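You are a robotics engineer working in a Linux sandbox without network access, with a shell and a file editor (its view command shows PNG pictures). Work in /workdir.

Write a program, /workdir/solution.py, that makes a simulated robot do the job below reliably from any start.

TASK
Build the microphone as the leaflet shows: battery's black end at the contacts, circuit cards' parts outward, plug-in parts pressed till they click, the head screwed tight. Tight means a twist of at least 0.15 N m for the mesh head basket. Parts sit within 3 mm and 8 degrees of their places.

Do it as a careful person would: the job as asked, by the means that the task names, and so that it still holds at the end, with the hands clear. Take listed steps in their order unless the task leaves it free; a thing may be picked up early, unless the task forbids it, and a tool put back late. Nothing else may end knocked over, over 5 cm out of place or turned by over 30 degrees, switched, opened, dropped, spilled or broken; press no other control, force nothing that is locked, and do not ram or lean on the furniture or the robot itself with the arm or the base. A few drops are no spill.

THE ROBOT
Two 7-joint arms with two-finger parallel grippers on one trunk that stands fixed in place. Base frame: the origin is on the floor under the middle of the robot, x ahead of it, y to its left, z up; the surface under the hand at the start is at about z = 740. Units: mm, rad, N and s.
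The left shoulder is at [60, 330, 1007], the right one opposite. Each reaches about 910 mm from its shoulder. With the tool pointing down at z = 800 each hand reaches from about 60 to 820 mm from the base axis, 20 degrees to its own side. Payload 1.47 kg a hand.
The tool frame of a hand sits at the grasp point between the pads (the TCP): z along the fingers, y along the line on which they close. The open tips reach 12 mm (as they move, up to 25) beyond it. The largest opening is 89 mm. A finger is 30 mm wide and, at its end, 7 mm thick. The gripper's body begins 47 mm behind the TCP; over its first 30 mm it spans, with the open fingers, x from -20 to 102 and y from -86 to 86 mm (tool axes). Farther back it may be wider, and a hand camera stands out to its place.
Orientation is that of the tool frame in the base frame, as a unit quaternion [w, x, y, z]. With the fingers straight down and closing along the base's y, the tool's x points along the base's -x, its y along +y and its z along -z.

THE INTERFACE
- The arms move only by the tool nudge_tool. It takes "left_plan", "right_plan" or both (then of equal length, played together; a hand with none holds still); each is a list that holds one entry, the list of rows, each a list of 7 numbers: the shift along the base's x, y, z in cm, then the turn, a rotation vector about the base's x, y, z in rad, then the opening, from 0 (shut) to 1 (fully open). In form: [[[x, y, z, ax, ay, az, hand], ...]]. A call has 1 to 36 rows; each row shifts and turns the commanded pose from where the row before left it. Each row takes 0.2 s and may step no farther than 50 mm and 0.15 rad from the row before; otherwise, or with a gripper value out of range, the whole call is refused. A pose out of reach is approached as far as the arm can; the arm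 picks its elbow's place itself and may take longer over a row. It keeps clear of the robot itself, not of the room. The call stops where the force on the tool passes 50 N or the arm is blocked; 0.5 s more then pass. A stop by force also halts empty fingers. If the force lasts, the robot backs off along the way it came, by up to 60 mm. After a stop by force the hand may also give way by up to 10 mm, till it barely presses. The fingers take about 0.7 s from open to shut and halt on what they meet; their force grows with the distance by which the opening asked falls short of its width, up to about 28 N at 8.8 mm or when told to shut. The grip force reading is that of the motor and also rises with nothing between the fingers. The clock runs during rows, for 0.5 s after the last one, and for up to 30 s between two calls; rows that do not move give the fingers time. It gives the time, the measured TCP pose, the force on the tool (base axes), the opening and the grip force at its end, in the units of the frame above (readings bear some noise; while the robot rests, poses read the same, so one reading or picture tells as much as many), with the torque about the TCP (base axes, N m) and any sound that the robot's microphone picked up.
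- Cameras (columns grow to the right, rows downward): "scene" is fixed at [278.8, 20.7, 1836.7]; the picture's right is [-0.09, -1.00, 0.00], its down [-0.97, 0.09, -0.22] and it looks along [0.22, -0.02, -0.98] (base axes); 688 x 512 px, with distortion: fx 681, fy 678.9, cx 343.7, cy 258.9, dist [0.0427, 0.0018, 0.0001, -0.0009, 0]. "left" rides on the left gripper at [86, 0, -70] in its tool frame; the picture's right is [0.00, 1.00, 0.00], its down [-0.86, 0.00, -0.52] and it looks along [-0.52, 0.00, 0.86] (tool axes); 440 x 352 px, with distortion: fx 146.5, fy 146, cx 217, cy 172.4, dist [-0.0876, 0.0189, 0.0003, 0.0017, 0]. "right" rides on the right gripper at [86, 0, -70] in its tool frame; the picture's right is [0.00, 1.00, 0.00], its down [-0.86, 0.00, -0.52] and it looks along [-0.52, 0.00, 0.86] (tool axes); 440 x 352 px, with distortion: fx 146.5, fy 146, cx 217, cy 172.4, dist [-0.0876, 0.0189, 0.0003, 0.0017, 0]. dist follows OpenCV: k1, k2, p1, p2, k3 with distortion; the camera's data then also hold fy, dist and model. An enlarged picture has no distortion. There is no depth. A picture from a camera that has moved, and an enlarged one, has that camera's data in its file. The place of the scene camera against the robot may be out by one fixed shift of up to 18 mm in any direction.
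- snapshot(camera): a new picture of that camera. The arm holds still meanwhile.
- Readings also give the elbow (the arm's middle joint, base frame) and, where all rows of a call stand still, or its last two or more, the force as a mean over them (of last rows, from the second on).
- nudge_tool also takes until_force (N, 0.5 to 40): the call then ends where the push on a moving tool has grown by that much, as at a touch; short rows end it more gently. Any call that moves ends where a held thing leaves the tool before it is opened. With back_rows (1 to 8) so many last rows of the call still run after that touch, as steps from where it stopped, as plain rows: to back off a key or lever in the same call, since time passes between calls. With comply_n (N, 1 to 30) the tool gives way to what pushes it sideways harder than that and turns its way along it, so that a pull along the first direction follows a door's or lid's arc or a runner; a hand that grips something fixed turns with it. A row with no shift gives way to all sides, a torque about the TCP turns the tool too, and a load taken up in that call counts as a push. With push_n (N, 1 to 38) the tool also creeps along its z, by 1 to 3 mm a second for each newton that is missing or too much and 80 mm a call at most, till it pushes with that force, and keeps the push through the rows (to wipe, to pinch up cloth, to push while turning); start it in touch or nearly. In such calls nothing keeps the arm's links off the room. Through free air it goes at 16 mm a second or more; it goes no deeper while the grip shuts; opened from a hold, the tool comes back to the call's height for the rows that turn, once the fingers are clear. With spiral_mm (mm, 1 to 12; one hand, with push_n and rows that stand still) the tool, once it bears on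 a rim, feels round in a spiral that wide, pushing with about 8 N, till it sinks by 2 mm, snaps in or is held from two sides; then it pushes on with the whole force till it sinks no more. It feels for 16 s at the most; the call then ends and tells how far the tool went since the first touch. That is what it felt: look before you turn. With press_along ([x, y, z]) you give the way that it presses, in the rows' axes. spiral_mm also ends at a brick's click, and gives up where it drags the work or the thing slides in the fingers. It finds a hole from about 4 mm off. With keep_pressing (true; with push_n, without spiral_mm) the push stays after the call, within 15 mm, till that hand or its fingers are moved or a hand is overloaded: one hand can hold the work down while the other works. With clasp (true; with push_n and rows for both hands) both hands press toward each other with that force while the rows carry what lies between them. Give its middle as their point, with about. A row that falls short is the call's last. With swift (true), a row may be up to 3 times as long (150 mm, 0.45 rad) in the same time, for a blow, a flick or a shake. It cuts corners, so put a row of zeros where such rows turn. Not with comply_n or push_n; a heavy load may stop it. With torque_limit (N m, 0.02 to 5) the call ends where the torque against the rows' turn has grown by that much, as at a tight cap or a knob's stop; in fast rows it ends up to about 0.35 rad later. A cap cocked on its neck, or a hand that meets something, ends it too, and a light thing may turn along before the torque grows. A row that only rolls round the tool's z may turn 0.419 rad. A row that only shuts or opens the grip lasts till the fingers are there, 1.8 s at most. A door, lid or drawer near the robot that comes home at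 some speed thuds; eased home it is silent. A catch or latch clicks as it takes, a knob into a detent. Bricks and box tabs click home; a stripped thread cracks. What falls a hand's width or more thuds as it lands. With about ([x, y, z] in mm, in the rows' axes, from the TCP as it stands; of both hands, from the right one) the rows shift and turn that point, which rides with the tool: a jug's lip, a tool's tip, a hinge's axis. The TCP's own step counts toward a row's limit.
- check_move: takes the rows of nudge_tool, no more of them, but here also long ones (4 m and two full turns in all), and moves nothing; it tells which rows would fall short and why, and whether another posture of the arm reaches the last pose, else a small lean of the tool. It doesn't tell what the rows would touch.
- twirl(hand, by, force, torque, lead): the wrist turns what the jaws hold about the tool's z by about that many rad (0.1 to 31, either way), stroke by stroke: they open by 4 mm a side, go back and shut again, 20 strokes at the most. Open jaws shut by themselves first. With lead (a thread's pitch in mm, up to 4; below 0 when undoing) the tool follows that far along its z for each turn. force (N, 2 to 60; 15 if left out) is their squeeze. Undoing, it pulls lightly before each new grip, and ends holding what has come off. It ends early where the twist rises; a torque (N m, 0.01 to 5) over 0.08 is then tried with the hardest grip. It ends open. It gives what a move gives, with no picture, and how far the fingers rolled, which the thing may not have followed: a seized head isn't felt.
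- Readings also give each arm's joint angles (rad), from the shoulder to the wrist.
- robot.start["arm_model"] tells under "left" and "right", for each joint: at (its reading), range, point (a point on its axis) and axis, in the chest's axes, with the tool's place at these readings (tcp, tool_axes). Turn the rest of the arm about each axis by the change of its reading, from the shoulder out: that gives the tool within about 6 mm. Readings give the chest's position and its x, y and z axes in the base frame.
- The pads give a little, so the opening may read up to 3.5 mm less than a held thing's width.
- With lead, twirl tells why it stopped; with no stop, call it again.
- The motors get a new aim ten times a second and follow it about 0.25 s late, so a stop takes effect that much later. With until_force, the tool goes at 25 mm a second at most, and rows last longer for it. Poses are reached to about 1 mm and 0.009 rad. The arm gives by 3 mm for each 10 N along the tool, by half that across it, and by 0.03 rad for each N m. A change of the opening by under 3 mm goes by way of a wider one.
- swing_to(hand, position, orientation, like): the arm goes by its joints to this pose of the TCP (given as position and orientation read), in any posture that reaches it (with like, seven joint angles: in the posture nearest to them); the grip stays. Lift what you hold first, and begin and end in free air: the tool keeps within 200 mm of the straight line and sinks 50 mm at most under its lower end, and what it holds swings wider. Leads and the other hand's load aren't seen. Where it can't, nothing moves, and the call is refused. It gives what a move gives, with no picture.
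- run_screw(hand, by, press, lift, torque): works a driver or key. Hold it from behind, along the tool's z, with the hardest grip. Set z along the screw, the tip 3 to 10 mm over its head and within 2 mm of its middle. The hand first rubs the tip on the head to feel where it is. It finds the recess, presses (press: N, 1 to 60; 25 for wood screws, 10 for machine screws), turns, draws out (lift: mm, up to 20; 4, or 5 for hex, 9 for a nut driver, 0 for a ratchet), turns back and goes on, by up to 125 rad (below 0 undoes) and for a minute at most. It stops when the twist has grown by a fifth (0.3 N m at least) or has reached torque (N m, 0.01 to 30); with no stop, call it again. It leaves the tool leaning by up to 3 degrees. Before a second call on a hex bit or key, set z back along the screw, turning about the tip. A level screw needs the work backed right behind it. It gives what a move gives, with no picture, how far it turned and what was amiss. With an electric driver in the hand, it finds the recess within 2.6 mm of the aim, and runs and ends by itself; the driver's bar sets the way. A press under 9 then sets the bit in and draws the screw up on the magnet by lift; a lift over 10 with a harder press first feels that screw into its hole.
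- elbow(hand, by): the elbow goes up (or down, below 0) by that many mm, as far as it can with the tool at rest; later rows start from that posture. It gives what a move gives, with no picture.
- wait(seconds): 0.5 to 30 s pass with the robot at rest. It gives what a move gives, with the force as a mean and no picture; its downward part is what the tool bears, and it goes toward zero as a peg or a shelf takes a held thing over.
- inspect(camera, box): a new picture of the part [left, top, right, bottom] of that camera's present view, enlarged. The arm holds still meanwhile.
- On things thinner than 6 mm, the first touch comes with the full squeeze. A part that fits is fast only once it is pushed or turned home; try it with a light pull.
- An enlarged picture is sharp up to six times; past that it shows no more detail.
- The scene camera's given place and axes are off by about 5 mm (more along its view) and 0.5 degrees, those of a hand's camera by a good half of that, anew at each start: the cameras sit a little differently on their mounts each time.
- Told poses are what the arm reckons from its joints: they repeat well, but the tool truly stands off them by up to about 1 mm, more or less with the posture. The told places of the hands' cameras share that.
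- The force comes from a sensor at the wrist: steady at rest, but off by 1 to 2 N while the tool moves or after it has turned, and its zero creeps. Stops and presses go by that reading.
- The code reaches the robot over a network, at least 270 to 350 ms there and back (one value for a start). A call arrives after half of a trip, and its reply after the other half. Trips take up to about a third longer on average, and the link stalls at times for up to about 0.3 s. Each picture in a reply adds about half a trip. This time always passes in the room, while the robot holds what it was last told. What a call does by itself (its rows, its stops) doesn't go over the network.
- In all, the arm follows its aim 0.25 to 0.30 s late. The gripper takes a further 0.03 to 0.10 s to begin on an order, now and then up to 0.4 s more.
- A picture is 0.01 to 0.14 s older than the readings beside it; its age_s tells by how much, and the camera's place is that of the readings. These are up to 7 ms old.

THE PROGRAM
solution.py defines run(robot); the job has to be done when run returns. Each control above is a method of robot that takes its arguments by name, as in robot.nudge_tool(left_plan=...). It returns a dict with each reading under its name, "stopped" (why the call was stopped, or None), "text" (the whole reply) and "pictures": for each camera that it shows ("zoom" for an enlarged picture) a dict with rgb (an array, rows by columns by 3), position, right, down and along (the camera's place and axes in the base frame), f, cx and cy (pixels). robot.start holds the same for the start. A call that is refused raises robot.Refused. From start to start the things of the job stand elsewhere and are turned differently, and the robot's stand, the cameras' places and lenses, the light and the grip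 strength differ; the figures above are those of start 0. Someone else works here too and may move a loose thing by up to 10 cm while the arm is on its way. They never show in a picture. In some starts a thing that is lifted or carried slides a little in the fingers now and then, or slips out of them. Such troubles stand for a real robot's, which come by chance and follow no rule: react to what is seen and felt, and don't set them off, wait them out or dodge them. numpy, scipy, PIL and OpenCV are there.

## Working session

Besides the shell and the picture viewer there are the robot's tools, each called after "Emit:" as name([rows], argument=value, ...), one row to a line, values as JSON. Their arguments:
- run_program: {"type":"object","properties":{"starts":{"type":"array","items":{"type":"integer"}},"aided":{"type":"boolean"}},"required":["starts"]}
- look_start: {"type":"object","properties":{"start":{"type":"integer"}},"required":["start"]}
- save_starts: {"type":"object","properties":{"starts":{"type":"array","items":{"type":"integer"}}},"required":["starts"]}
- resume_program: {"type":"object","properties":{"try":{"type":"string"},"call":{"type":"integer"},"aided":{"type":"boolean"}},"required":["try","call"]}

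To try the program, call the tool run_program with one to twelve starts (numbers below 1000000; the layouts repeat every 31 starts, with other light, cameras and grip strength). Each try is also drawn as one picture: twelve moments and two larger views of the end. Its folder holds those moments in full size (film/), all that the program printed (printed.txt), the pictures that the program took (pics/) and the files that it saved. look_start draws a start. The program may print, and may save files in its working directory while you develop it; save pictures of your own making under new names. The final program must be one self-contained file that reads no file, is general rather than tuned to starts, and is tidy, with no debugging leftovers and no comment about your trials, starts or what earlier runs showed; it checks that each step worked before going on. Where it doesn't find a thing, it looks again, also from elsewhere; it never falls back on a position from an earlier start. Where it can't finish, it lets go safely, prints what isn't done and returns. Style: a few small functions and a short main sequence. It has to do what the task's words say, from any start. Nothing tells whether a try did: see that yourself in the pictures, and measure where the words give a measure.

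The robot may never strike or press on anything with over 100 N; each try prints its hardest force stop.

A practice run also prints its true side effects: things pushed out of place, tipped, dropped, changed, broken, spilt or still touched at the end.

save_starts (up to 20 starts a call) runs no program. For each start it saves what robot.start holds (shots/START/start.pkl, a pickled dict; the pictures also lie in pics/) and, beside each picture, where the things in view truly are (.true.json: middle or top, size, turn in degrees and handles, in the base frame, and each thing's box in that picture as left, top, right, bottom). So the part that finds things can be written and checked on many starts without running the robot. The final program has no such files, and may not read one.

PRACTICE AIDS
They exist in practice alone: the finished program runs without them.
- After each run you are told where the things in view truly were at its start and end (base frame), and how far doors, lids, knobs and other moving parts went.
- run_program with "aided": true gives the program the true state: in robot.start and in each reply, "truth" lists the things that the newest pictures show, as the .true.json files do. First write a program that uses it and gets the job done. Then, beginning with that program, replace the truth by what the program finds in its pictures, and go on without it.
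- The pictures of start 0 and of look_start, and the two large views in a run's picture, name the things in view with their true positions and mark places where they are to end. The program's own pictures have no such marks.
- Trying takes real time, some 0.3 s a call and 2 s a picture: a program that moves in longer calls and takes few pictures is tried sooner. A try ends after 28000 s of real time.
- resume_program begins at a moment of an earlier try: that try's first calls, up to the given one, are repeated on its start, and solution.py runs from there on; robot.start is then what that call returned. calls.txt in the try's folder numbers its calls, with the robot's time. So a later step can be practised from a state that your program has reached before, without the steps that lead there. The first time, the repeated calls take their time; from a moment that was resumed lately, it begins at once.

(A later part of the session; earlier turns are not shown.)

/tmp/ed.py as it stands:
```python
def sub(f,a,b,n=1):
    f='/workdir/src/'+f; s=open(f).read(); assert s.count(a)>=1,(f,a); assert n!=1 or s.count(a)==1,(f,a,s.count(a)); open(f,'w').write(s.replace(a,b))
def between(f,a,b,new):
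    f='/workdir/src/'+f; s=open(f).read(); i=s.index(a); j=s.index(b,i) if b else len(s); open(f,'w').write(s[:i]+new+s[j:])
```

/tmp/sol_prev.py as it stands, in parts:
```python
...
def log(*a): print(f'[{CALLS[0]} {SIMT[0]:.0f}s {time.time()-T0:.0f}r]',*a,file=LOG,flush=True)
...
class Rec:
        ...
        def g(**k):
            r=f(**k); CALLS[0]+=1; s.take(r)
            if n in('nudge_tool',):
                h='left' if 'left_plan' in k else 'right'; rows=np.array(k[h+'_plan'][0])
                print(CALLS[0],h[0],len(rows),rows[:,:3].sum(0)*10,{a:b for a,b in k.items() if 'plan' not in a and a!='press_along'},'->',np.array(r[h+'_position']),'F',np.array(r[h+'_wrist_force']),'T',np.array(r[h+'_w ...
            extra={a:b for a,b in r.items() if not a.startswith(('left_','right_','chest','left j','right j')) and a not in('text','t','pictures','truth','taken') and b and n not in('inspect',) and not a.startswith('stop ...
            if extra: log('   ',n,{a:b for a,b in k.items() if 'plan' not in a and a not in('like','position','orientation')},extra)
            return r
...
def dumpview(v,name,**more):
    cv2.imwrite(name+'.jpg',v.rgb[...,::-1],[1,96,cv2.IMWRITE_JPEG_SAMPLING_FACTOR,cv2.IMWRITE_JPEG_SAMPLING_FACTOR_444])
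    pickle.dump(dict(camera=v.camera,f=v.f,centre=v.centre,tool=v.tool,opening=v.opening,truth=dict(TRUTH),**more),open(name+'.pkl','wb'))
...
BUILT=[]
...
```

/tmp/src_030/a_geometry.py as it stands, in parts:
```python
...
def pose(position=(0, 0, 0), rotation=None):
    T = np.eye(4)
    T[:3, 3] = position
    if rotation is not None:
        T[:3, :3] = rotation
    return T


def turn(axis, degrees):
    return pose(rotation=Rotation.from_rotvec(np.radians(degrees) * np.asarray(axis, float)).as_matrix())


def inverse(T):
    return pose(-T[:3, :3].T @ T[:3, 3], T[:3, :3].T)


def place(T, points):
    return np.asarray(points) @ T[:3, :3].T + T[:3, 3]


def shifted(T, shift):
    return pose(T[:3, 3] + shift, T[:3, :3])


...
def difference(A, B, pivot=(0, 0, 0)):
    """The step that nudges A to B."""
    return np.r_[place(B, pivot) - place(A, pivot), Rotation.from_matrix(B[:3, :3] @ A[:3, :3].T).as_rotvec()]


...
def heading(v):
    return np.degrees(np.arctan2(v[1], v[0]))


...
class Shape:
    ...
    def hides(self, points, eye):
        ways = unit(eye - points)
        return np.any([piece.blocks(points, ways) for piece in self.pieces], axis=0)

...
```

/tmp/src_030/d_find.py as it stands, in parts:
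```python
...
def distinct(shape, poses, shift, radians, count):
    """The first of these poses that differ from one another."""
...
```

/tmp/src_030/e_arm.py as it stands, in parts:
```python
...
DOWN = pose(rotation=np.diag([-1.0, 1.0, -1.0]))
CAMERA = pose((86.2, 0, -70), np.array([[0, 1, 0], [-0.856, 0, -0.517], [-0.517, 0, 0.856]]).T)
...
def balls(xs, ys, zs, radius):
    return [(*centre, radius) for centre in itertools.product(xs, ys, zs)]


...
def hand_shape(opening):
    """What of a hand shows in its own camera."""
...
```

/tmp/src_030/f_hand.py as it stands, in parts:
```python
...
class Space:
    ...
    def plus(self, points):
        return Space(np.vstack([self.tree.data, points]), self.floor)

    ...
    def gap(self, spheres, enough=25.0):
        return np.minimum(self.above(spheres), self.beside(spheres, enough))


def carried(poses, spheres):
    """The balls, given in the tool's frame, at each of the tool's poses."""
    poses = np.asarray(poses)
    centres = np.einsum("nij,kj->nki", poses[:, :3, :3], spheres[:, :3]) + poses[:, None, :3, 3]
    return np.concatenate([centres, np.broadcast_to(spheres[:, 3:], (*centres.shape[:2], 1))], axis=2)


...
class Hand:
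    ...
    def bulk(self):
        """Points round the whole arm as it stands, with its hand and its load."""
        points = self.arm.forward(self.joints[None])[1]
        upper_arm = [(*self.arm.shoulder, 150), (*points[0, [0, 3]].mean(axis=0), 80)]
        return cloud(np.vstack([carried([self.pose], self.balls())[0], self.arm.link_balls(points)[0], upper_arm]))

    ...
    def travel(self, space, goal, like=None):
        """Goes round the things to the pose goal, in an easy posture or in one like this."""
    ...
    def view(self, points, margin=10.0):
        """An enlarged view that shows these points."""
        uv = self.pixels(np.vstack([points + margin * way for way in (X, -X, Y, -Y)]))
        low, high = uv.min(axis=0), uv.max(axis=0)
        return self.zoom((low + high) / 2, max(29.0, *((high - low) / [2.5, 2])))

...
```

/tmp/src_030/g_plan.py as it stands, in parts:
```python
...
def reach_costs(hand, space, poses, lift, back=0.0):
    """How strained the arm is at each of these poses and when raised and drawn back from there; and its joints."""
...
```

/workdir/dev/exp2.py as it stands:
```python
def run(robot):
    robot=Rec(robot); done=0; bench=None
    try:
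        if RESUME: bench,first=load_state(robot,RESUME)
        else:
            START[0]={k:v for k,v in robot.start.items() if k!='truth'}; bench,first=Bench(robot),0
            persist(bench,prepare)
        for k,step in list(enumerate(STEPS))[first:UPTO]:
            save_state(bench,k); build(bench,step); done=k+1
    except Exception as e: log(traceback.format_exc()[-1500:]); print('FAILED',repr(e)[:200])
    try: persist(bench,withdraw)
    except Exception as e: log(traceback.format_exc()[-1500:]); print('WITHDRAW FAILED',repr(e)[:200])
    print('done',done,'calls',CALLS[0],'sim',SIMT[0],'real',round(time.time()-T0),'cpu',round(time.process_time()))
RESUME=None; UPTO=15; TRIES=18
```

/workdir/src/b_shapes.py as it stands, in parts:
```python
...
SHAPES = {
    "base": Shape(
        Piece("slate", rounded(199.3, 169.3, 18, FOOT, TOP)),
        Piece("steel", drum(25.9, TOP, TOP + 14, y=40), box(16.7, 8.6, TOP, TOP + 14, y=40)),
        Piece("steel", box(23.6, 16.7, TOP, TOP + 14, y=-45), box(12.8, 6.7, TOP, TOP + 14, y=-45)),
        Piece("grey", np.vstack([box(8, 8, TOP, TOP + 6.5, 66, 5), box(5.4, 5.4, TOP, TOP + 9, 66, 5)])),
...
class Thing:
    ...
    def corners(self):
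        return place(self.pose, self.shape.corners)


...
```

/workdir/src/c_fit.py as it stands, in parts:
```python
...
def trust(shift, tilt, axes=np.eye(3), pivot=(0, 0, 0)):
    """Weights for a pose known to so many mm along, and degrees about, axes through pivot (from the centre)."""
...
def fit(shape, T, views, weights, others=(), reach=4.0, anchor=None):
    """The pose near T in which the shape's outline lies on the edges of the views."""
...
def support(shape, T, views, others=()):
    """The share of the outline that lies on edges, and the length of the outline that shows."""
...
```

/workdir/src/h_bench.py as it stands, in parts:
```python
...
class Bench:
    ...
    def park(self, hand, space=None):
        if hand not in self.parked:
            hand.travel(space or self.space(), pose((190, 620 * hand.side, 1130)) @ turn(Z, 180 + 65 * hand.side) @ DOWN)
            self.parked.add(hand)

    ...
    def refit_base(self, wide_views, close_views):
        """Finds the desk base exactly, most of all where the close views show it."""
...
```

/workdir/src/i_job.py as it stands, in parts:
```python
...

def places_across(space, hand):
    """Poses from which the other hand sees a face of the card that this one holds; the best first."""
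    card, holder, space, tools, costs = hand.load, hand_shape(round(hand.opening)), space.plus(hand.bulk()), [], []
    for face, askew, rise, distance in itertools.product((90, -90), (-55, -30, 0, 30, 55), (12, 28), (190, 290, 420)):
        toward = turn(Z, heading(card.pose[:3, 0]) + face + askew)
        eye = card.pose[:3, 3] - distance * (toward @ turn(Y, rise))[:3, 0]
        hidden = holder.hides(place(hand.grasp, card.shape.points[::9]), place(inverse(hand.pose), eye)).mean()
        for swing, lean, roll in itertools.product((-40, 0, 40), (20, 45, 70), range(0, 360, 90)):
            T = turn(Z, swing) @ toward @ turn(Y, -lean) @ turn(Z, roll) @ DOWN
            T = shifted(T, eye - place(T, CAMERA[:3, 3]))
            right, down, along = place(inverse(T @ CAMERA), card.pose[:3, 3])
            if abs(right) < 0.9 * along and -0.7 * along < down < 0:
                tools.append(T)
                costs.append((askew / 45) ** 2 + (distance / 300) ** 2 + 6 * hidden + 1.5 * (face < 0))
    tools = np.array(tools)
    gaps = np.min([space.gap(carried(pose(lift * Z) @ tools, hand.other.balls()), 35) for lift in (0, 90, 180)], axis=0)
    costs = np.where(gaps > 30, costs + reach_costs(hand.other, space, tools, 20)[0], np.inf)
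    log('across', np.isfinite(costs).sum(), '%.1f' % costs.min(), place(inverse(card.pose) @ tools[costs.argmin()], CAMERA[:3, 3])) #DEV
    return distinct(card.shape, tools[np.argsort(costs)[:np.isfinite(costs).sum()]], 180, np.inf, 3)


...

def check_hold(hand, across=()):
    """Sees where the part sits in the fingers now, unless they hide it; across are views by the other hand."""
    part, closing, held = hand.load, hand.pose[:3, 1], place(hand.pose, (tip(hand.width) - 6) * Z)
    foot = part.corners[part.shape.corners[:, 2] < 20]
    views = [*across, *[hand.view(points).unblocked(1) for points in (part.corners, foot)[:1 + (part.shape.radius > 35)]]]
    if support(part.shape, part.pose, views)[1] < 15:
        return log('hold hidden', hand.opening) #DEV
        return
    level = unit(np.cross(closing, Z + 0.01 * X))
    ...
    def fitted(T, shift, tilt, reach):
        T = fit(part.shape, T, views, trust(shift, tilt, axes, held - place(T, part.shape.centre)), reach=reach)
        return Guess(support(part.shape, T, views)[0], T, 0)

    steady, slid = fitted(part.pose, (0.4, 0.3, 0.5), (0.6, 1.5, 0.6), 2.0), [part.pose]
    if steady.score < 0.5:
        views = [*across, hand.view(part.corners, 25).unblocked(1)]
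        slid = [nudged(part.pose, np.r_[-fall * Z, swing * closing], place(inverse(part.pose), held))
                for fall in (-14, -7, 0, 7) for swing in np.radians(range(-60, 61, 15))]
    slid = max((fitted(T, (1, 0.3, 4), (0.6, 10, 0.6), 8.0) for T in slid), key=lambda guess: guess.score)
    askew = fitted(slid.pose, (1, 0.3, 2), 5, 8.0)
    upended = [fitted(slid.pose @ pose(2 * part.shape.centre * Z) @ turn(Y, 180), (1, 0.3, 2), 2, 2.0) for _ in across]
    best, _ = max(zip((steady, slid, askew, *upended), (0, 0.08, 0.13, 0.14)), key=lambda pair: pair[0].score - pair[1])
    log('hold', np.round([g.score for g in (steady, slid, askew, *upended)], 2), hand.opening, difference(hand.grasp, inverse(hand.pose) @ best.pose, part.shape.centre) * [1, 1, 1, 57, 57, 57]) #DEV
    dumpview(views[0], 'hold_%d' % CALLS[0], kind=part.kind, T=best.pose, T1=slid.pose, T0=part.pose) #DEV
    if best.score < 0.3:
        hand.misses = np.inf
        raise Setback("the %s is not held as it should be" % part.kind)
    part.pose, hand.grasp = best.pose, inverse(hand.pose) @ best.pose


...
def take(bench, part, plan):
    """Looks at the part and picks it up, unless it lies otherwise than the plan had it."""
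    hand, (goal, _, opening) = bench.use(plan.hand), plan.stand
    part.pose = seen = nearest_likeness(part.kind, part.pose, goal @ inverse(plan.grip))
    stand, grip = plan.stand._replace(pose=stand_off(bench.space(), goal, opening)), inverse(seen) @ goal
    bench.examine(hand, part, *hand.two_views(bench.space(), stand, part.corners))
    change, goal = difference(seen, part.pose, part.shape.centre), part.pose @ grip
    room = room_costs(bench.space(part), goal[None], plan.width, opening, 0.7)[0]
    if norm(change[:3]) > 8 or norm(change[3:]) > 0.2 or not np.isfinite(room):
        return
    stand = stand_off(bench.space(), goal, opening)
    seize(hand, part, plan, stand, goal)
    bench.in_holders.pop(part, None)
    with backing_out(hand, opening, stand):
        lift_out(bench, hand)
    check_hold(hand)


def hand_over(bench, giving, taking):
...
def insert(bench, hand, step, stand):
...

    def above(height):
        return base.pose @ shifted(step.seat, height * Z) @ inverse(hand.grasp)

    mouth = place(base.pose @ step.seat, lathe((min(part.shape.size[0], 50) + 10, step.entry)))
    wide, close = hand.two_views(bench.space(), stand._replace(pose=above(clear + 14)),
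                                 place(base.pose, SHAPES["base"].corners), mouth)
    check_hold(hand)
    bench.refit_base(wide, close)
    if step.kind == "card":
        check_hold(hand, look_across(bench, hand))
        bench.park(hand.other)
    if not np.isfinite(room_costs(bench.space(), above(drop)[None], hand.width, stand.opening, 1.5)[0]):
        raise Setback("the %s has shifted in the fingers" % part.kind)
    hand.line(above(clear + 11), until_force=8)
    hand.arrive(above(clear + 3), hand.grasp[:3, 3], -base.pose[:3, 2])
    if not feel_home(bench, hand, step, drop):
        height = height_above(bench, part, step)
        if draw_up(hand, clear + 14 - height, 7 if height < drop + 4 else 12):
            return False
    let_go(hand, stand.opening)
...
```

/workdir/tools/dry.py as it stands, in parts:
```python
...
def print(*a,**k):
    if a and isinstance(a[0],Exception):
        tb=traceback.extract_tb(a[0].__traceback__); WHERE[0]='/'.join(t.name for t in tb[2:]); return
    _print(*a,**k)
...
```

```bash
cd /workdir; cp -r src /tmp/src_033; python3 - <<'E'
exec(open('/tmp/ed.py').read())
between('i_job.py','def places_across(space, hand):','def check_hold(hand, across=()):','''def places_across(bench, hand):
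    """Poses from which the other hand sees the held part's foot from a new side, a card from its face; the best first."""
    part, space, tools, costs = hand.load, bench.space(headroom=80).plus(hand.bulk()), [], []
    foot = place(part.pose, part.shape.points[part.shape.points[:, 2] < 30][::17])
    blockers = [(hand_shape(round(hand.opening)), hand.pose), (bench.base.shape, bench.base.pose)]
    way, back_cost = (part.pose[:3, 1], 1.5) if part.kind == "card" else (hand.pose[:3, 1], 0)
    for back, askew, rise, distance in itertools.product((0, 1), (-55, -30, 0, 30, 55), (12, 25, 40), (190, 290, 420)):
        toward = turn(Z, heading(way) + 180 * back + askew)
        eye = part.pose[:3, 3] - distance * (toward @ turn(Y, rise))[:3, 0]
        hidden = np.any([shape.hides(place(inverse(T), foot), place(inverse(T), eye)) for shape, T in blockers], axis=0)
        for swing, lean, roll in itertools.product((-40, 0, 40), (20, 55), range(0, 360, 90)):
            T = turn(Z, swing) @ toward @ turn(Y, -lean) @ turn(Z, roll) @ DOWN
            T = shifted(T, eye - place(T, CAMERA[:3, 3]))
            right, down, along = place(inverse(T @ CAMERA), part.pose[:3, 3])
            if abs(right) < 0.9 * along and -0.7 * along < down < 0:
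                tools.append(T)
                costs.append((askew / 45) ** 2 + (distance / 300) ** 2 + (rise / 45) ** 2 + 6 * hidden.mean() + back * back_cost)
    tools = np.array(tools)
    gaps = np.min([space.gap(carried(pose(lift * Z) @ tools, hand.other.balls()), 35) for lift in (0, 90, 180)], axis=0)
    costs = np.where(gaps > 30, costs + reach_costs(hand.other, space, tools, 20)[0], np.inf)
    log('across', np.isfinite(costs).sum(), '%.1f' % costs.min(), place(inverse(part.pose) @ tools[costs.argmin()], CAMERA[:3, 3])) #DEV
    return distinct(part.shape, tools[np.argsort(costs)[:np.isfinite(costs).sum()]], 180, np.inf, 3)


def look_across(bench, hand, step):
    """The other hand's view of the held part over its seat, if it can get one; the desk base fixes the camera's place."""
    other, part, base = hand.other, hand.load, bench.base
    foot = part.shape.corners[part.shape.corners[:, 2] < 65]
    others = [(hand_shape(round(hand.opening)), hand.pose), (part.shape, part.pose), *bench.others(base)]
    for T in places_across(bench, hand):
        bench.parked.discard(other)
        try:
            other.travel(bench.space(headroom=80), T)
        except Setback as setback:
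            print(setback)
            continue
        wide = other.view(place(base.pose, SHAPES["base"].corners))
        close = other.view(np.vstack([place(part.pose, foot), place(base.pose @ step.seat, foot)]))
        seen = fit(base.shape, base.pose, [wide, close], trust(2.5, 0.3), others, 4.0)
        seen = fit(base.shape, seen, [close], trust(0.6, 0.05), others, 1.0)
        log('   base across', difference(base.pose, seen, step.seat[:3, 3]) * [1, 1, 1, 57, 57, 57], np.round(support(base.shape, seen, [close], others), 2)) #DEV
        if support(base.shape, seen, [close], others)[0] > 0.33:
            close.camera = base.pose @ inverse(seen) @ close.camera
            close.blockers += [others[0], (base.shape, base.pose)]
            dumpview(close, 'across_%d' % CALLS[0], kind=part.kind, T=part.pose, base=base.pose, built=BUILT[:], holder=(hand.opening, hand.pose)) #DEV
            return [close]
    return []


''')
sub('i_job.py','''    upended = [fitted(slid.pose @ pose(2 * part.shape.centre * Z) @ turn(Y, 180), (1, 0.3, 2), 2, 2.0) for _ in across]
    best, _ = max(zip((steady, slid, askew, *upended), (0, 0.08, 0.13, 0.14)), key=lambda pair: pair[0].score - pair[1])
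    log('hold', np.round([g.score for g in (steady, slid, askew, *upended)], 2),''','''    guesses, doubt = [steady, slid, askew], min(1, 200 / (support(part.shape, slid.pose, views)[1] + 1))
    if across and part.kind == "card":
        guesses.append(fitted(slid.pose @ pose(2 * part.shape.centre * Z) @ turn(Y, 180), (1, 0.3, 2), 2, 2.0))
    best, _ = max(zip(guesses, (0, 0.08 * doubt, 0.13 * doubt, 0.15)), key=lambda pair: pair[0].score - pair[1])
    log('hold', np.round([g.score for g in guesses], 2), '%.1f' % doubt,''')
sub('i_job.py','''    if step.kind == "card":
        check_hold(hand, look_across(bench, hand))
        bench.park(hand.other)
''','''    check_hold(hand, look_across(bench, hand, step))
    bench.park(hand.other)
''')
sub('i_job.py',"""    log('hold', np.round([g.score for g in guesses], 2), '%.1f' % doubt,""","""    log('hold' + ' X' * len(across), np.round([g.score for g in guesses], 2), '%.1f' % doubt,""")
E
grep -n "def check_hold" -A36 src/i_job.py; ./build.sh dev/exp2.py
```

```text
182:def check_hold(hand, across=()):
183-    """Sees where the part sits in the fingers now, unless they hide it; across are views by the other hand."""
184-    part, closing, held = hand.load, hand.pose[:3, 1], place(hand.pose, (tip(hand.width) - 6) * Z)
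185-    foot = part.corners[part.shape.corners[:, 2] < 20]
186-    views = [*across, *[hand.view(points).unblocked(1) for points in (part.corners, foot)[:1 + (part.shape.radius > 35)]]]
187-    if support(part.shape, part.pose, views)[1] < 15:
188-        return log('hold hidden', hand.opening) #DEV
189-        return
190-    level = unit(np.cross(closing, Z + 0.01 * X))
191-    axes = np.c_[level, closing, np.cross(level, closing)]
192-
193-    def fitted(T, shift, tilt, reach):
194-        T = fit(part.shape, T, views, trust(shift, tilt, axes, held - place(T, part.shape.centre)), reach=reach)
195-        return Guess(support(part.shape, T, views)[0], T, 0)
196-
197-    steady, slid = fitted(part.pose, (0.4, 0.3, 0.5), (0.6, 1.5, 0.6), 2.0), [part.pose]
198-    if steady.score < 0.5:
199-        views = [*across, hand.view(part.corners, 25).unblocked(1)]
200-        slid = [nudged(part.pose, np.r_[-fall * Z, swing * closing], place(inverse(part.pose), held))
201-                for fall in (-14, -7, 0, 7) for swing in np.radians(range(-60, 61, 15))]
202-    slid = max((fitted(T, (1, 0.3, 4), (0.6, 10, 0.6), 8.0) for T in slid), key=lambda guess: guess.score)
203-    askew = fitted(slid.pose, (1, 0.3, 2), 5, 8.0)
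204-    guesses, doubt = [steady, slid, askew], min(1, 200 / (support(part.shape, slid.pose, views)[1] + 1))
205-    if across and part.kind == "card":
206-        guesses.append(fitted(slid.pose @ pose(2 * part.shape.centre * Z) @ turn(Y, 180), (1, 0.3, 2), 2, 2.0))
207-    best, _ = max(zip(guesses, (0, 0.08 * doubt, 0.13 * doubt, 0.15)), key=lambda pair: pair[0].score - pair[1])
208-    log('hold' + ' X' * len(across), np.round([g.score for g in guesses], 2), '%.1f' % doubt, hand.opening, difference(hand.grasp, inverse(hand.pose) @ best.pose, part.shape.centre) * [1, 1, 1, 57, 57, 57]) #DEV
209-    dumpview(views[0], 'hold_%d' % CALLS[0], kind=part.kind, T=best.pose, T1=slid.pose, T0=part.pose) #DEV
210-    if best.score < 0.3:
211-        hand.misses = np.inf
212-        raise Setback("the %s is not held as it should be" % part.kind)
213-    part.pose, hand.grasp = best.pose, inverse(hand.pose) @ best.pose
214-
215-
216-def close_on(hand, part, goal, width):
217-    """Moves the open fingers in to goal and shuts them on the part."""
218-    hand.line(goal, 6, until_force=6)
```

```bash
cd /workdir; python3 - <<'E'
exec(open('/tmp/ed.py').read())
sub('i_job.py','''    check_hold(hand)
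    bench.refit_base(wide, close)
''','''    bench.refit_base(wide, close)
''')
E
./build.sh dev/exp2.py; sed -n '/^def insert/,/^def seen_at_seat/p' src/i_job.py
```

```text
def insert(bench, hand, step, stand):
    """Carries the held part to its place and sets it in; tells whether it went home."""
    part, base, clear = hand.load, bench.base, clear_height(bench, step)
    off = inverse(base.pose @ step.seat) @ stand.pose @ hand.grasp
    like = nearest_likeness(part.kind, np.eye(4), off)
    hand.grasp, drop = hand.grasp @ inverse(like), round(off[2, 3] - like[2, 3])
    part.pose = hand.pose @ hand.grasp

    def above(height):
        return base.pose @ shifted(step.seat, height * Z) @ inverse(hand.grasp)

    mouth = place(base.pose @ step.seat, lathe((min(part.shape.size[0], 50) + 10, step.entry)))
    wide, close = hand.two_views(bench.space(), stand._replace(pose=above(clear + 14)),
                                 place(base.pose, SHAPES["base"].corners), mouth)
    bench.refit_base(wide, close)
    check_hold(hand, look_across(bench, hand, step))
    bench.park(hand.other)
    if not np.isfinite(room_costs(bench.space(), above(drop)[None], hand.width, stand.opening, 1.5)[0]):
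        raise Setback("the %s has shifted in the fingers" % part.kind)
    hand.line(above(clear + 11), until_force=8)
    hand.arrive(above(clear + 3), hand.grasp[:3, 3], -base.pose[:3, 2])
    if not feel_home(bench, hand, step, drop):
        height = height_above(bench, part, step)
        if draw_up(hand, clear + 14 - height, 7 if height < drop + 4 else 12):
            return False
    let_go(hand, stand.opening)
    return True


def seen_at_seat(bench, hand, part, step, views):
```

Emit:
run_program(starts=[35,36,44,34,43,48], aided=true)

```text
start 35: the program ran to its end; ended at 1521 s after 738 calls; force stops 0; side effects: none; picture: runs/034_start35/film.png
truly, at the start (base frame, mm): microphone desk base middle [550.0, -60.0, 768.0], turned -90.0 degrees; rubber damping ring middle [681.0, 29.0, 756.0], turned -124.0 degrees; preamp circuit card middle [631.0, 200.0, 780.0], turned -90.0 degrees; preamp circuit card middle [631.0, 275.0, 780.0], turned -90.0 degrees; microphone body tube middle [389.0, 312.0, 785.0], turned -124.0 degrees; brass trim ring middle [535.0, -245.0, 765.0], turned -90.0 degrees; nine volt battery middle [576.0, 158.0, 758.0], turned -166.0 degrees; microphone frame middle [343.0, 207.0, 796.0], turned -172.0 degrees; capsule deck middle [384.0, 79.0, 758.0], turned -15.0 degrees; capsule saddle middle [643.0, 316.0, 761.0], turned 25.0 degrees; microphone capsule middle [680.0, 205.0, 754.0], turned 137.0 degrees; mesh head basket middle [452.0, -258.0, 785.0], turned -107.0 degrees; battery cover middle [426.0, 167.0, 760.0], turned 129.0 degrees; gain knob middle [331.0, -155.0, 749.0], turned 116.0 degrees; mute button cap middle [532.0, -448.0, 756.0], turned 123.0 degrees; pop filter middle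 [595.0, -380.0, 850.0], turned -90.0 degrees
truly, at the end (base frame, mm): microphone desk base middle [551.0, -60.0, 768.0], turned -90.0 degrees; rubber damping ring middle [591.0, -60.0, 780.0], turned 168.0 degrees; preamp circuit card middle [583.0, -60.0, 844.0], turned -90.0 degrees; preamp circuit card middle [598.0, -60.0, 844.0], turned 91.0 degrees; microphone body tube middle [591.0, -60.0, 843.0], turned -82.0 degrees; brass trim ring middle [591.0, -60.0, 887.0], turned 30.0 degrees; nine volt battery middle [525.0, 7.0, 782.0], turned -90.0 degrees; microphone frame middle [591.0, -60.0, 831.0], turned -90.0 degrees; capsule deck middle [591.0, -60.0, 889.0], turned 90.0 degrees; capsule saddle middle [591.0, -60.0, 898.0], turned 90.0 degrees; microphone capsule middle [591.0, -60.0, 923.0], turned 91.0 degrees; mesh head basket middle [591.0, -60.0, 928.0], turned 165.0 degrees; battery cover middle [526.0, 6.0, 784.0], turned -90.0 degrees; gain knob middle [503.0, -126.0, 785.0], turned 12.0 degrees; mute button cap middle [556.0, -126.0, 783.0], turned 0.0 degrees; pop filter middle [506.0, -60.0, 874.0], turned -88.0 degrees
done 15 calls 738 sim 1521.2 real 2133 cpu 211

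start 36: the program ran to its end; ended at 1743 s after 868 calls; force stops 0; side effects: none; picture: runs/034_start36/film.png
truly, at the start (base frame, mm): microphone desk base middle [728.0, -162.0, 768.0], turned 176.0 degrees; rubber damping ring middle [454.0, -69.0, 753.0], turned -174.0 degrees; preamp circuit card middle [731.0, 150.0, 780.0], turned -90.0 degrees; preamp circuit card middle [731.0, 225.0, 780.0], turned -90.0 degrees; microphone body tube middle [474.0, 22.0, 785.0], turned 107.0 degrees; brass trim ring middle [635.0, -295.0, 765.0], turned -90.0 degrees; nine volt battery middle [488.0, 194.0, 758.0], turned 69.0 degrees; microphone frame middle [859.0, -36.0, 770.0], turned 91.0 degrees; capsule deck middle [868.0, 198.0, 749.0], turned 70.0 degrees; capsule saddle middle [627.0, -39.0, 761.0], turned -154.0 degrees; microphone capsule middle [705.0, -21.0, 754.0], turned -80.0 degrees; mesh head basket middle [574.0, -185.0, 785.0], turned -180.0 degrees; battery cover middle [482.0, 265.0, 760.0], turned -92.0 degrees; gain knob middle [447.0, 134.0, 749.0], turned 8.0 degrees; mute button cap middle [578.0, -378.0, 756.0], turned 127.0 degrees; pop filter middle [695.0, -430.0, 850.0], turned -90.0 degrees
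truly, at the end (base frame, mm): microphone desk base middle [729.0, -162.0, 768.0], turned 176.0 degrees; rubber damping ring middle [726.0, -202.0, 780.0], turned 92.0 degrees; preamp circuit card middle [726.0, -209.0, 844.0], turned -3.0 degrees; preamp circuit card middle [727.0, -194.0, 844.0], turned 177.0 degrees; microphone body tube middle [727.0, -202.0, 843.0], turned 43.0 degrees; brass trim ring middle [727.0, -202.0, 887.0], turned -167.0 degrees; nine volt battery middle [797.0, -143.0, 782.0], turned 176.0 degrees; microphone frame middle [726.0, -202.0, 831.0], turned 177.0 degrees; capsule deck middle [726.0, -202.0, 889.0], turned -4.0 degrees; capsule saddle middle [726.0, -202.0, 898.0], turned 176.0 degrees; microphone capsule middle [726.0, -202.0, 923.0], turned 176.0 degrees; mesh head basket middle [726.0, -202.0, 928.0], turned -89.0 degrees; battery cover middle [797.0, -142.0, 784.0], turned 176.0 degrees; gain knob middle [667.0, -110.0, 785.0], turned -72.0 degrees; mute button cap middle [663.0, -162.0, 783.0], turned 85.0 degrees; pop filter middle [733.0, -117.0, 874.0], turned 172.0 degrees
the battery is not where it was seen
done 15 calls 868 sim 1742.6 real 2397 cpu 319

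start 44: the program ran to its end; ended at 1679 s after 809 calls; force stops 0; side effects: none; picture: runs/034_start44/film.png
truly, at the start (base frame, mm): microphone desk base middle [732.0, -149.0, 767.0], turned -178.0 degrees; rubber damping ring middle [482.0, -70.0, 756.0], turned -70.0 degrees; preamp circuit card middle [731.0, 100.0, 780.0], turned -90.0 degrees; preamp circuit card middle [731.0, 175.0, 780.0], turned -90.0 degrees; microphone body tube middle [839.0, 263.0, 763.0], turned -72.0 degrees; brass trim ring middle [635.0, -345.0, 765.0], turned -90.0 degrees; nine volt battery middle [555.0, 11.0, 758.0], turned -79.0 degrees; microphone frame middle [577.0, -211.0, 805.0], turned 135.0 degrees; capsule deck middle [704.0, 242.0, 758.0], turned 155.0 degrees; capsule saddle middle [585.0, 164.0, 761.0], turned 162.0 degrees; microphone capsule middle [461.0, -165.0, 752.0], turned 175.0 degrees; mesh head basket middle [676.0, -570.0, 785.0], turned 103.0 degrees; battery cover middle [568.0, 336.0, 751.0], turned 74.0 degrees; gain knob middle [515.0, -400.0, 758.0], turned 25.0 degrees; mute button cap middle [606.0, -31.0, 756.0], turned -7.0 degrees; pop filter middle [695.0, -480.0, 850.0], turned -90.0 degrees
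truly, at the end (base frame, mm): microphone desk base middle [734.0, -149.0, 767.0], turned -178.0 degrees; rubber damping ring middle [736.0, -188.0, 778.0], turned -143.0 degrees; preamp circuit card middle [737.0, -181.0, 842.0], turned -177.0 degrees; preamp circuit card middle [738.0, -196.0, 842.0], turned 4.0 degrees; microphone body tube middle [738.0, -188.0, 841.0], turned 98.0 degrees; brass trim ring middle [739.0, -189.0, 886.0], turned -133.0 degrees; nine volt battery middle [799.0, -120.0, 778.0], turned -178.0 degrees; microphone frame middle [737.0, -189.0, 829.0], turned -178.0 degrees; capsule deck middle [738.0, -189.0, 887.0], turned -177.0 degrees; capsule saddle middle [739.0, -189.0, 896.0], turned -177.0 degrees; microphone capsule middle [739.0, -189.0, 922.0], turned 3.0 degrees; mesh head basket middle [739.0, -189.0, 926.0], turned 83.0 degrees; battery cover middle [799.0, -121.0, 781.0], turned 2.0 degrees; gain knob middle [667.0, -103.0, 785.0], turned -110.0 degrees; mute button cap middle [669.0, -156.0, 783.0], turned -178.0 degrees; pop filter middle [735.0, -104.0, 873.0], turned -178.0 degrees
done 15 calls 809 sim 1678.6 real 2263 cpu 217

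start 34: the program ran to its end; ended at 1655 s after 840 calls; force stops 0; side effects: none; picture: runs/034_start34/film.png
truly, at the start (base frame, mm): microphone desk base middle [664.0, -19.0, 768.0], turned -70.0 degrees; rubber damping ring middle [457.0, 103.0, 753.0], turned 122.0 degrees; preamp circuit card middle [731.0, 250.0, 780.0], turned -90.0 degrees; preamp circuit card middle [731.0, 325.0, 780.0], turned -90.0 degrees; microphone body tube middle [441.0, 312.0, 776.0], turned 70.0 degrees; brass trim ring middle [635.0, -195.0, 765.0], turned -90.0 degrees; nine volt battery middle [623.0, 296.0, 758.0], turned -65.0 degrees; microphone frame middle [659.0, 220.0, 805.0], turned -53.0 degrees; capsule deck middle [671.0, 481.0, 749.0], turned -122.0 degrees; capsule saddle middle [768.0, 133.0, 761.0], turned 11.0 degrees; microphone capsule middle [757.0, 212.0, 754.0], turned -98.0 degrees; mesh head basket middle [493.0, -32.0, 785.0], turned 5.0 degrees; battery cover middle [500.0, 220.0, 760.0], turned 45.0 degrees; gain knob middle [493.0, -163.0, 758.0], turned -175.0 degrees; mute button cap middle [512.0, -292.0, 756.0], turned 122.0 degrees; pop filter middle [695.0, -330.0, 850.0], turned -90.0 degrees
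truly, at the end (base frame, mm): microphone desk base middle [669.0, -17.0, 768.0], turned -75.0 degrees; rubber damping ring middle [708.0, -6.0, 780.0], turned -19.0 degrees; preamp circuit card middle [700.0, -8.0, 844.0], turned -74.0 degrees; preamp circuit card middle [715.0, -4.0, 844.0], turned 106.0 degrees; microphone body tube middle [708.0, -6.0, 843.0], turned -62.0 degrees; brass trim ring middle [707.0, -6.0, 887.0], turned -117.0 degrees; nine volt battery middle [628.0, 40.0, 782.0], turned -75.0 degrees; microphone frame middle [708.0, -6.0, 831.0], turned 106.0 degrees; capsule deck middle [708.0, -6.0, 889.0], turned 105.0 degrees; capsule saddle middle [708.0, -6.0, 898.0], turned -75.0 degrees; mesh head basket middle [708.0, -6.0, 928.0], turned 40.0 degrees; battery cover middle [627.0, 40.0, 784.0], turned 105.0 degrees; gain knob middle [640.0, -93.0, 785.0], turned -89.0 degrees; mute button cap middle [691.0, -79.0, 783.0], turned -165.0 degrees; pop filter middle [626.0, -29.0, 874.0], turned -75.0 degrees
the gain knob is not where it was seen
the brass ring slipped out of the fingers
the basket is not tight yet
done 15 calls 840 sim 1654.4 real 2288 cpu 284

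start 43: the program ran to its end; ended at 1509 s after 749 calls; force stops 0; side effects: none; picture: runs/034_start43/film.png
truly, at the start (base frame, mm): microphone desk base middle [600.0, -10.0, 768.0], turned -90.0 degrees; rubber damping ring middle [755.0, 231.0, 753.0], turned 62.0 degrees; preamp circuit card middle [681.0, 250.0, 780.0], turned -90.0 degrees; preamp circuit card middle [681.0, 325.0, 780.0], turned -90.0 degrees; microphone body tube middle [797.0, 81.0, 763.0], turned 94.0 degrees; brass trim ring middle [585.0, -195.0, 765.0], turned -90.0 degrees; nine volt battery middle [385.0, 251.0, 749.0], turned -177.0 degrees; microphone frame middle [461.0, 309.0, 805.0], turned -162.0 degrees; capsule deck middle [643.0, 387.0, 758.0], turned -73.0 degrees; capsule saddle middle [623.0, 298.0, 761.0], turned -135.0 degrees; microphone capsule middle [525.0, 385.0, 754.0], turned -123.0 degrees; mesh head basket middle [444.0, -278.0, 785.0], turned -79.0 degrees; battery cover middle [497.0, 152.0, 760.0], turned -122.0 degrees; gain knob middle [467.0, 25.0, 758.0], turned -49.0 degrees; mute button cap middle [739.0, -298.0, 756.0], turned 163.0 degrees; pop filter middle [645.0, -330.0, 850.0], turned -90.0 degrees
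truly, at the end (base frame, mm): microphone desk base middle [601.0, -10.0, 768.0], turned -90.0 degrees; rubber damping ring middle [641.0, -10.0, 780.0], turned -5.0 degrees; preamp circuit card middle [634.0, -9.0, 844.0], turned -91.0 degrees; preamp circuit card middle [648.0, -10.0, 844.0], turned 91.0 degrees; microphone body tube middle [641.0, -10.0, 843.0], turned -126.0 degrees; brass trim ring middle [642.0, -10.0, 887.0], turned -105.0 degrees; nine volt battery middle [576.0, 57.0, 782.0], turned -90.0 degrees; microphone frame middle [641.0, -10.0, 831.0], turned -90.0 degrees; capsule deck middle [641.0, -10.0, 889.0], turned -90.0 degrees; capsule saddle middle [641.0, -10.0, 898.0], turned 90.0 degrees; microphone capsule middle [641.0, -10.0, 923.0], turned 91.0 degrees; mesh head basket middle [641.0, -10.0, 928.0], turned 76.0 degrees; battery cover middle [576.0, 56.0, 784.0], turned -90.0 degrees; gain knob middle [553.0, -76.0, 785.0], turned 99.0 degrees; mute button cap middle [606.0, -76.0, 783.0], turned 180.0 degrees; pop filter middle [556.0, -10.0, 874.0], turned -88.0 degrees
done 15 calls 749 sim 1508.5 real 2123 cpu 201

start 48: the program ran to its end; ended at 1725 s after 808 calls; force stops 0; side effects: none; picture: runs/034_start48/film.png
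truly, at the start (base frame, mm): microphone desk base middle [487.0, -130.0, 768.0], turned -5.0 degrees; rubber damping ring middle [422.0, 203.0, 756.0], turned 41.0 degrees; preamp circuit card middle [681.0, 150.0, 780.0], turned -90.0 degrees; preamp circuit card middle [681.0, 225.0, 780.0], turned -90.0 degrees; microphone body tube middle [679.0, -142.0, 785.0], turned -6.0 degrees; brass trim ring middle [585.0, -295.0, 765.0], turned -90.0 degrees; nine volt battery middle [417.0, 125.0, 758.0], turned 26.0 degrees; microphone frame middle [719.0, 79.0, 805.0], turned -78.0 degrees; capsule deck middle [661.0, 311.0, 758.0], turned -76.0 degrees; capsule saddle middle [524.0, 331.0, 753.0], turned 5.0 degrees; microphone capsule middle [615.0, 220.0, 754.0], turned 145.0 degrees; mesh head basket middle [510.0, -397.0, 785.0], turned 20.0 degrees; battery cover middle [429.0, 11.0, 760.0], turned -127.0 degrees; gain knob middle [645.0, 36.0, 758.0], turned 103.0 degrees; mute button cap middle [770.0, -395.0, 749.0], turned 32.0 degrees; pop filter middle [645.0, -430.0, 850.0], turned -90.0 degrees
truly, at the end (base frame, mm): microphone desk base middle [487.0, -130.0, 768.0], turned -5.0 degrees; rubber damping ring middle [490.0, -91.0, 780.0], turned 2.0 degrees; preamp circuit card middle [489.0, -98.0, 844.0], turned -4.0 degrees; preamp circuit card middle [491.0, -83.0, 844.0], turned 175.0 degrees; microphone body tube middle [490.0, -90.0, 843.0], turned 141.0 degrees; brass trim ring middle [490.0, -91.0, 887.0], turned 23.0 degrees; nine volt battery middle [419.0, -149.0, 782.0], turned -5.0 degrees; microphone frame middle [490.0, -90.0, 831.0], turned -4.0 degrees; capsule deck middle [490.0, -90.0, 889.0], turned 175.0 degrees; capsule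 saddle middle [490.0, -90.0, 898.0], turned -4.0 degrees; microphone capsule middle [490.0, -90.0, 923.0], turned -5.0 degrees; mesh head basket middle [490.0, -90.0, 928.0], turned 3.0 degrees; battery cover middle [419.0, -150.0, 784.0], turned 175.0 degrees; gain knob middle [549.0, -183.0, 785.0], turned 83.0 degrees; mute button cap middle [553.0, -130.0, 783.0], turned 85.0 degrees; pop filter middle [484.0, -175.0, 874.0], turned -4.0 degrees
the fingers did not get round the mute cap
no free way for the left hand
no free way for the left hand
no free way for the left hand
the deck slipped out of the fingers
done 15 calls 808 sim 1724.5 real 2384 cpu 384
```

```bash
cd /workdir; ls; ls runs 2>/dev/null | tail -5; cat build.sh; cat lg.sh 2>/dev/null || cat tools/lg.sh; wc -l src/*
```

```text
__pycache__
build.sh
dev
log.txt
pics
runs
shots
solution.py
src
start0
tools
view
worlds
034_start35
034_start36
034_start43
034_start44
034_start48
#!/bin/bash
# build.sh FILE... : sources, the recorder and the given development files make solution.py; without files, the final program
cd /workdir
if [ $# -gt 0 ]; then cat src/*.py dev/rec.py "$@" > solution.py; else cat src/*.py | grep -v '#DEV' > solution.py; fi
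python3 -m py_compile solution.py
#!/bin/bash
# lg.sh RUN STEP [LINES] : the log of one step, trimmed
sed -n "/STATE $2 /,/STATE $(($2+1)) /p" /workdir/runs/$1/log.txt | grep -v "until_force.: 2.5\|went True\|arrive miss\|relay spot\|survey base\|STATE" | awk '!/ tap |tighten|stroke/ || (++n%8==1)' | sed -E 's/ [0-9]+s [0-9]+r\]/]/; s/ +/ /g; s/nudge_tool//; s/; the commanded.*//; s/stopped in row/row/; s/the force on the tool changed by as much as was asked.*/touch/' | cut -c1-${W:-170} | head -${3:-40}
   244 src/a_geometry.py
   192 src/b_shapes.py
   187 src/c_fit.py
   317 src/d_find.py
   132 src/e_arm.py
   310 src/f_hand.py
   227 src/g_plan.py
   225 src/h_bench.py
   686 src/i_job.py
  2520 total
```

```bash
cd /workdir; ls runs/034_start34; grep -n "STATE\|slipped\|not tight\|no free" runs/034_start34/log.txt | cut -c1-150; W=200 tools/lg.sh 034_start34 11 40
```

```text
across_109.jpg
across_109.pkl
across_144.jpg
across_144.pkl
across_183.jpg
across_183.pkl
across_262.jpg
across_262.pkl
across_300.jpg
across_300.pkl
across_340.jpg
across_340.pkl
across_374.jpg
across_374.pkl
across_415.jpg
across_415.pkl
across_449.jpg
across_449.pkl
across_490.jpg
across_490.pkl
across_532.jpg
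across_532.pkl
across_568.jpg
across_568.pkl
across_647.jpg
across_647.pkl
across_684.jpg
across_684.pkl
across_823.jpg
across_823.pkl
calib_39.jpg
calib_39.pkl
calib_41.jpg
calib_41.pkl
calib_43.jpg
calib_43.pkl
calib_46.jpg
calib_46.pkl
calib_48.jpg
calib_48.pkl
calib_50.jpg
calib_50.pkl
calls.txt
exam_129_0.jpg
exam_129_0.pkl
exam_129_1.jpg
exam_129_1.pkl
exam_167_0.jpg
exam_167_0.pkl
exam_167_1.jpg
exam_167_1.pkl
exam_202_0.jpg
exam_202_0.pkl
exam_202_1.jpg
exam_202_1.pkl
exam_246_0.jpg
exam_246_0.pkl
exam_246_1.jpg
exam_246_1.pkl
exam_281_0.jpg
exam_281_0.pkl
exam_281_1.jpg
exam_281_1.pkl
exam_320_0.jpg
exam_320_0.pkl
exam_320_1.jpg
exam_320_1.pkl
exam_359_0.jpg
exam_359_0.pkl
exam_359_1.jpg
exam_359_1.pkl
exam_398_0.jpg
exam_398_0.pkl
exam_398_1.jpg
exam_398_1.pkl
exam_433_0.jpg
exam_433_0.pkl
exam_433_1.jpg
exam_433_1.pkl
exam_472_0.jpg
exam_472_0.pkl
exam_472_1.jpg
exam_472_1.pkl
exam_514_0.jpg
exam_514_0.pkl
exam_514_1.jpg
exam_514_1.pkl
exam_550_0.jpg
exam_550_0.pkl
exam_550_1.jpg
exam_550_1.pkl
exam_587_0.jpg
exam_587_0.pkl
exam_587_1.jpg
exam_587_1.pkl
exam_630_0.jpg
exam_630_0.pkl
exam_630_1.jpg
exam_630_1.pkl
exam_667_0.jpg
exam_667_0.pkl
exam_667_1.jpg
exam_667_1.pkl
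exam_806_0.jpg
exam_806_0.pkl
exam_806_1.jpg
exam_806_1.pkl
exam_93_0.jpg
exam_93_0.pkl
exam_93_1.jpg
exam_93_1.pkl
film
film.png
hold_100.jpg
hold_100.pkl
hold_110.jpg
hold_110.pkl
hold_135.jpg
hold_135.pkl
hold_145.jpg
hold_145.pkl
hold_174.jpg
hold_174.pkl
hold_184.jpg
hold_184.pkl
hold_253.jpg
hold_253.pkl
hold_263.jpg
hold_263.pkl
hold_291.jpg
hold_291.pkl
hold_302.jpg
hold_302.pkl
hold_330.jpg
hold_330.pkl
hold_342.jpg
hold_342.pkl
hold_365.jpg
hold_365.pkl
hold_375.jpg
hold_375.pkl
hold_406.jpg
hold_406.pkl
hold_416.jpg
hold_416.pkl
hold_440.jpg
hold_440.pkl
hold_451.jpg
hold_451.pkl
hold_481.jpg
hold_481.pkl
hold_491.jpg
hold_491.pkl
hold_523.jpg
hold_523.pkl
hold_533.jpg
hold_533.pkl
hold_559.jpg
hold_559.pkl
hold_569.jpg
hold_569.pkl
hold_593.jpg
hold_593.pkl
hold_638.jpg
hold_638.pkl
hold_648.jpg
hold_648.pkl
hold_675.jpg
hold_675.pkl
hold_687.jpg
hold_687.pkl
hold_814.jpg
hold_814.pkl
hold_826.jpg
hold_826.pkl
log.txt
over_left_19.jpg
over_left_19.pkl
over_left_223.jpg
over_left_223.pkl
over_left_611.jpg
over_left_611.pkl
over_left_70.jpg
over_left_70.pkl
over_right_240.jpg
over_right_240.pkl
over_right_36.jpg
over_right_36.pkl
over_right_624.jpg
over_right_624.pkl
over_right_87.jpg
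over_right_87.pkl
pics
printed.txt
seat_123.jpg
seat_123.pkl
seat_160.jpg
seat_160.pkl
seat_392.jpg
seat_392.pkl
seat_427.jpg
seat_427.pkl
seat_466.jpg
seat_466.pkl
seat_661.jpg
seat_661.pkl
seat_697.jpg
seat_697.pkl
seat_801.jpg
seat_801.pkl
site_106_0.jpg
site_106_0.pkl
site_106_1.jpg
site_106_1.pkl
site_141_0.jpg
site_141_0.pkl
site_141_1.jpg
site_141_1.pkl
site_180_0.jpg
site_180_0.pkl
site_180_1.jpg
site_180_1.pkl
site_259_0.jpg
site_259_0.pkl
site_259_1.jpg
site_259_1.pkl
site_297_0.jpg
site_297_0.pkl
site_297_1.jpg
site_297_1.pkl
site_336_0.jpg
site_336_0.pkl
site_336_1.jpg
site_336_1.pkl
site_371_0.jpg
site_371_0.pkl
site_371_1.jpg
site_371_1.pkl
site_412_0.jpg
site_412_0.pkl
site_412_1.jpg
site_412_1.pkl
site_446_0.jpg
site_446_0.pkl
site_446_1.jpg
site_446_1.pkl
site_487_0.jpg
site_487_0.pkl
site_487_1.jpg
site_487_1.pkl
site_529_0.jpg
site_529_0.pkl
site_529_1.jpg
site_529_1.pkl
site_565_0.jpg
site_565_0.pkl
site_565_1.jpg
site_565_1.pkl
site_644_0.jpg
site_644_0.pkl
site_644_1.jpg
site_644_1.pkl
site_681_0.jpg
site_681_0.pkl
site_681_1.jpg
site_681_1.pkl
site_820_0.jpg
site_820_0.pkl
site_820_1.jpg
site_820_1.pkl
solution.py
state_0.pkl
state_1.pkl
state_10.pkl
state_11.pkl
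state_12.pkl
state_13.pkl
state_14.pkl
state_2.pkl
state_3.pkl
state_4.pkl
state_5.pkl
state_6.pkl
state_7.pkl
state_8.pkl
state_9.pkl
trace.txt
17:[87 104s 356r] STATE 0 at call 87
44:[124 217s 456r] STATE 1 at call 124
71:[161 288s 546r] STATE 2 at call 161
101:[197 366s 644r] STATE 3 at call 197
137:[275 505s 866r] STATE 4 at call 275
167:[315 579s 965r] STATE 5 at call 315
195:[354 662s 1086r] STATE 6 at call 354
224:[393 736s 1161r] STATE 7 at call 393
249:[428 805s 1256r] STATE 8 at call 428
276:[467 882s 1373r] STATE 9 at call 467
309:[509 969s 1497r] STATE 10 at call 509
336:[545 1035s 1604r] STATE 11 at call 545
364:[581 1108s 1685r] STATE 12 at call 581
374:[594 1148s 1722r] SETBACK the brass ring slipped out of the fingers
407:[662 1265s 1851r] STATE 13 at call 662
474:[751 1437s 2052r] SETBACK the basket is not tight yet
498:[801 1567s 2202r] STATE 14 at call 801
[545] ===== capsule left 5.5 29.9 [ 0. -0.47 16.94] lean 75 slope 15 41.9
[550] examine capsule ['3004/0.71', '3004/0.71'] 11 sup 0.79 (776.6,209.2,754.9) yaw 82.0 z(-0.990,0.140,-0.00) [ 0.1 -0.22 0.6 0.01 -0.43 0.29]
[555] at part [0.76 1.12 1.03] [0.2 1.1 1.7]
[559] hold [0.76 0.77 0.78] 0.8 30.1 [ 0.65 -0.02 0.63 0.12 0.65 -0.22]
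[565] refit base [0.53 0.76] [-0.34 -0.22 1.44 -0.25 0.66 -0.05] [-0.06 0.18 0.79] (663.8,-18.4,750.4) yaw -70.4 z(0.009,0.001,1.00)
[565] across 76 3.4 [185.6 0.1 40.65]
[568] base across [-1.14 0.93 -0.14 0.3 -0.54 0.06] [ 0.86 201.35]
[569] hold X [0.61 0.71 0.73] 0.5 30.1 [-1.23 0.04 1.69 -0.21 -0.61 -0.22]
[575] tap 1 height -5.7 [0.04 0.2 ] [0.1 0. 0.7]
[576]  {'until_force': 4} {'heard': 'snap'}
[576] touch: left 0.3 of 7.0 [-1. 0.5 3.4]
[577]  {'until_force': 3} {'stopped': 'row 5 (left hand): touch
[578] push 7 {} [-2.5 1.3 6.4]
[578] pushed: left 0.2 ['snap'] [-2.5 1.3 6.4] [ 0.29 0.31 0.23 0.15 -0.09 0.37]
[581] SEATED capsule TRUE off [0.41 0.32 1.02] yaw -1 tilt 0 foot 155
```

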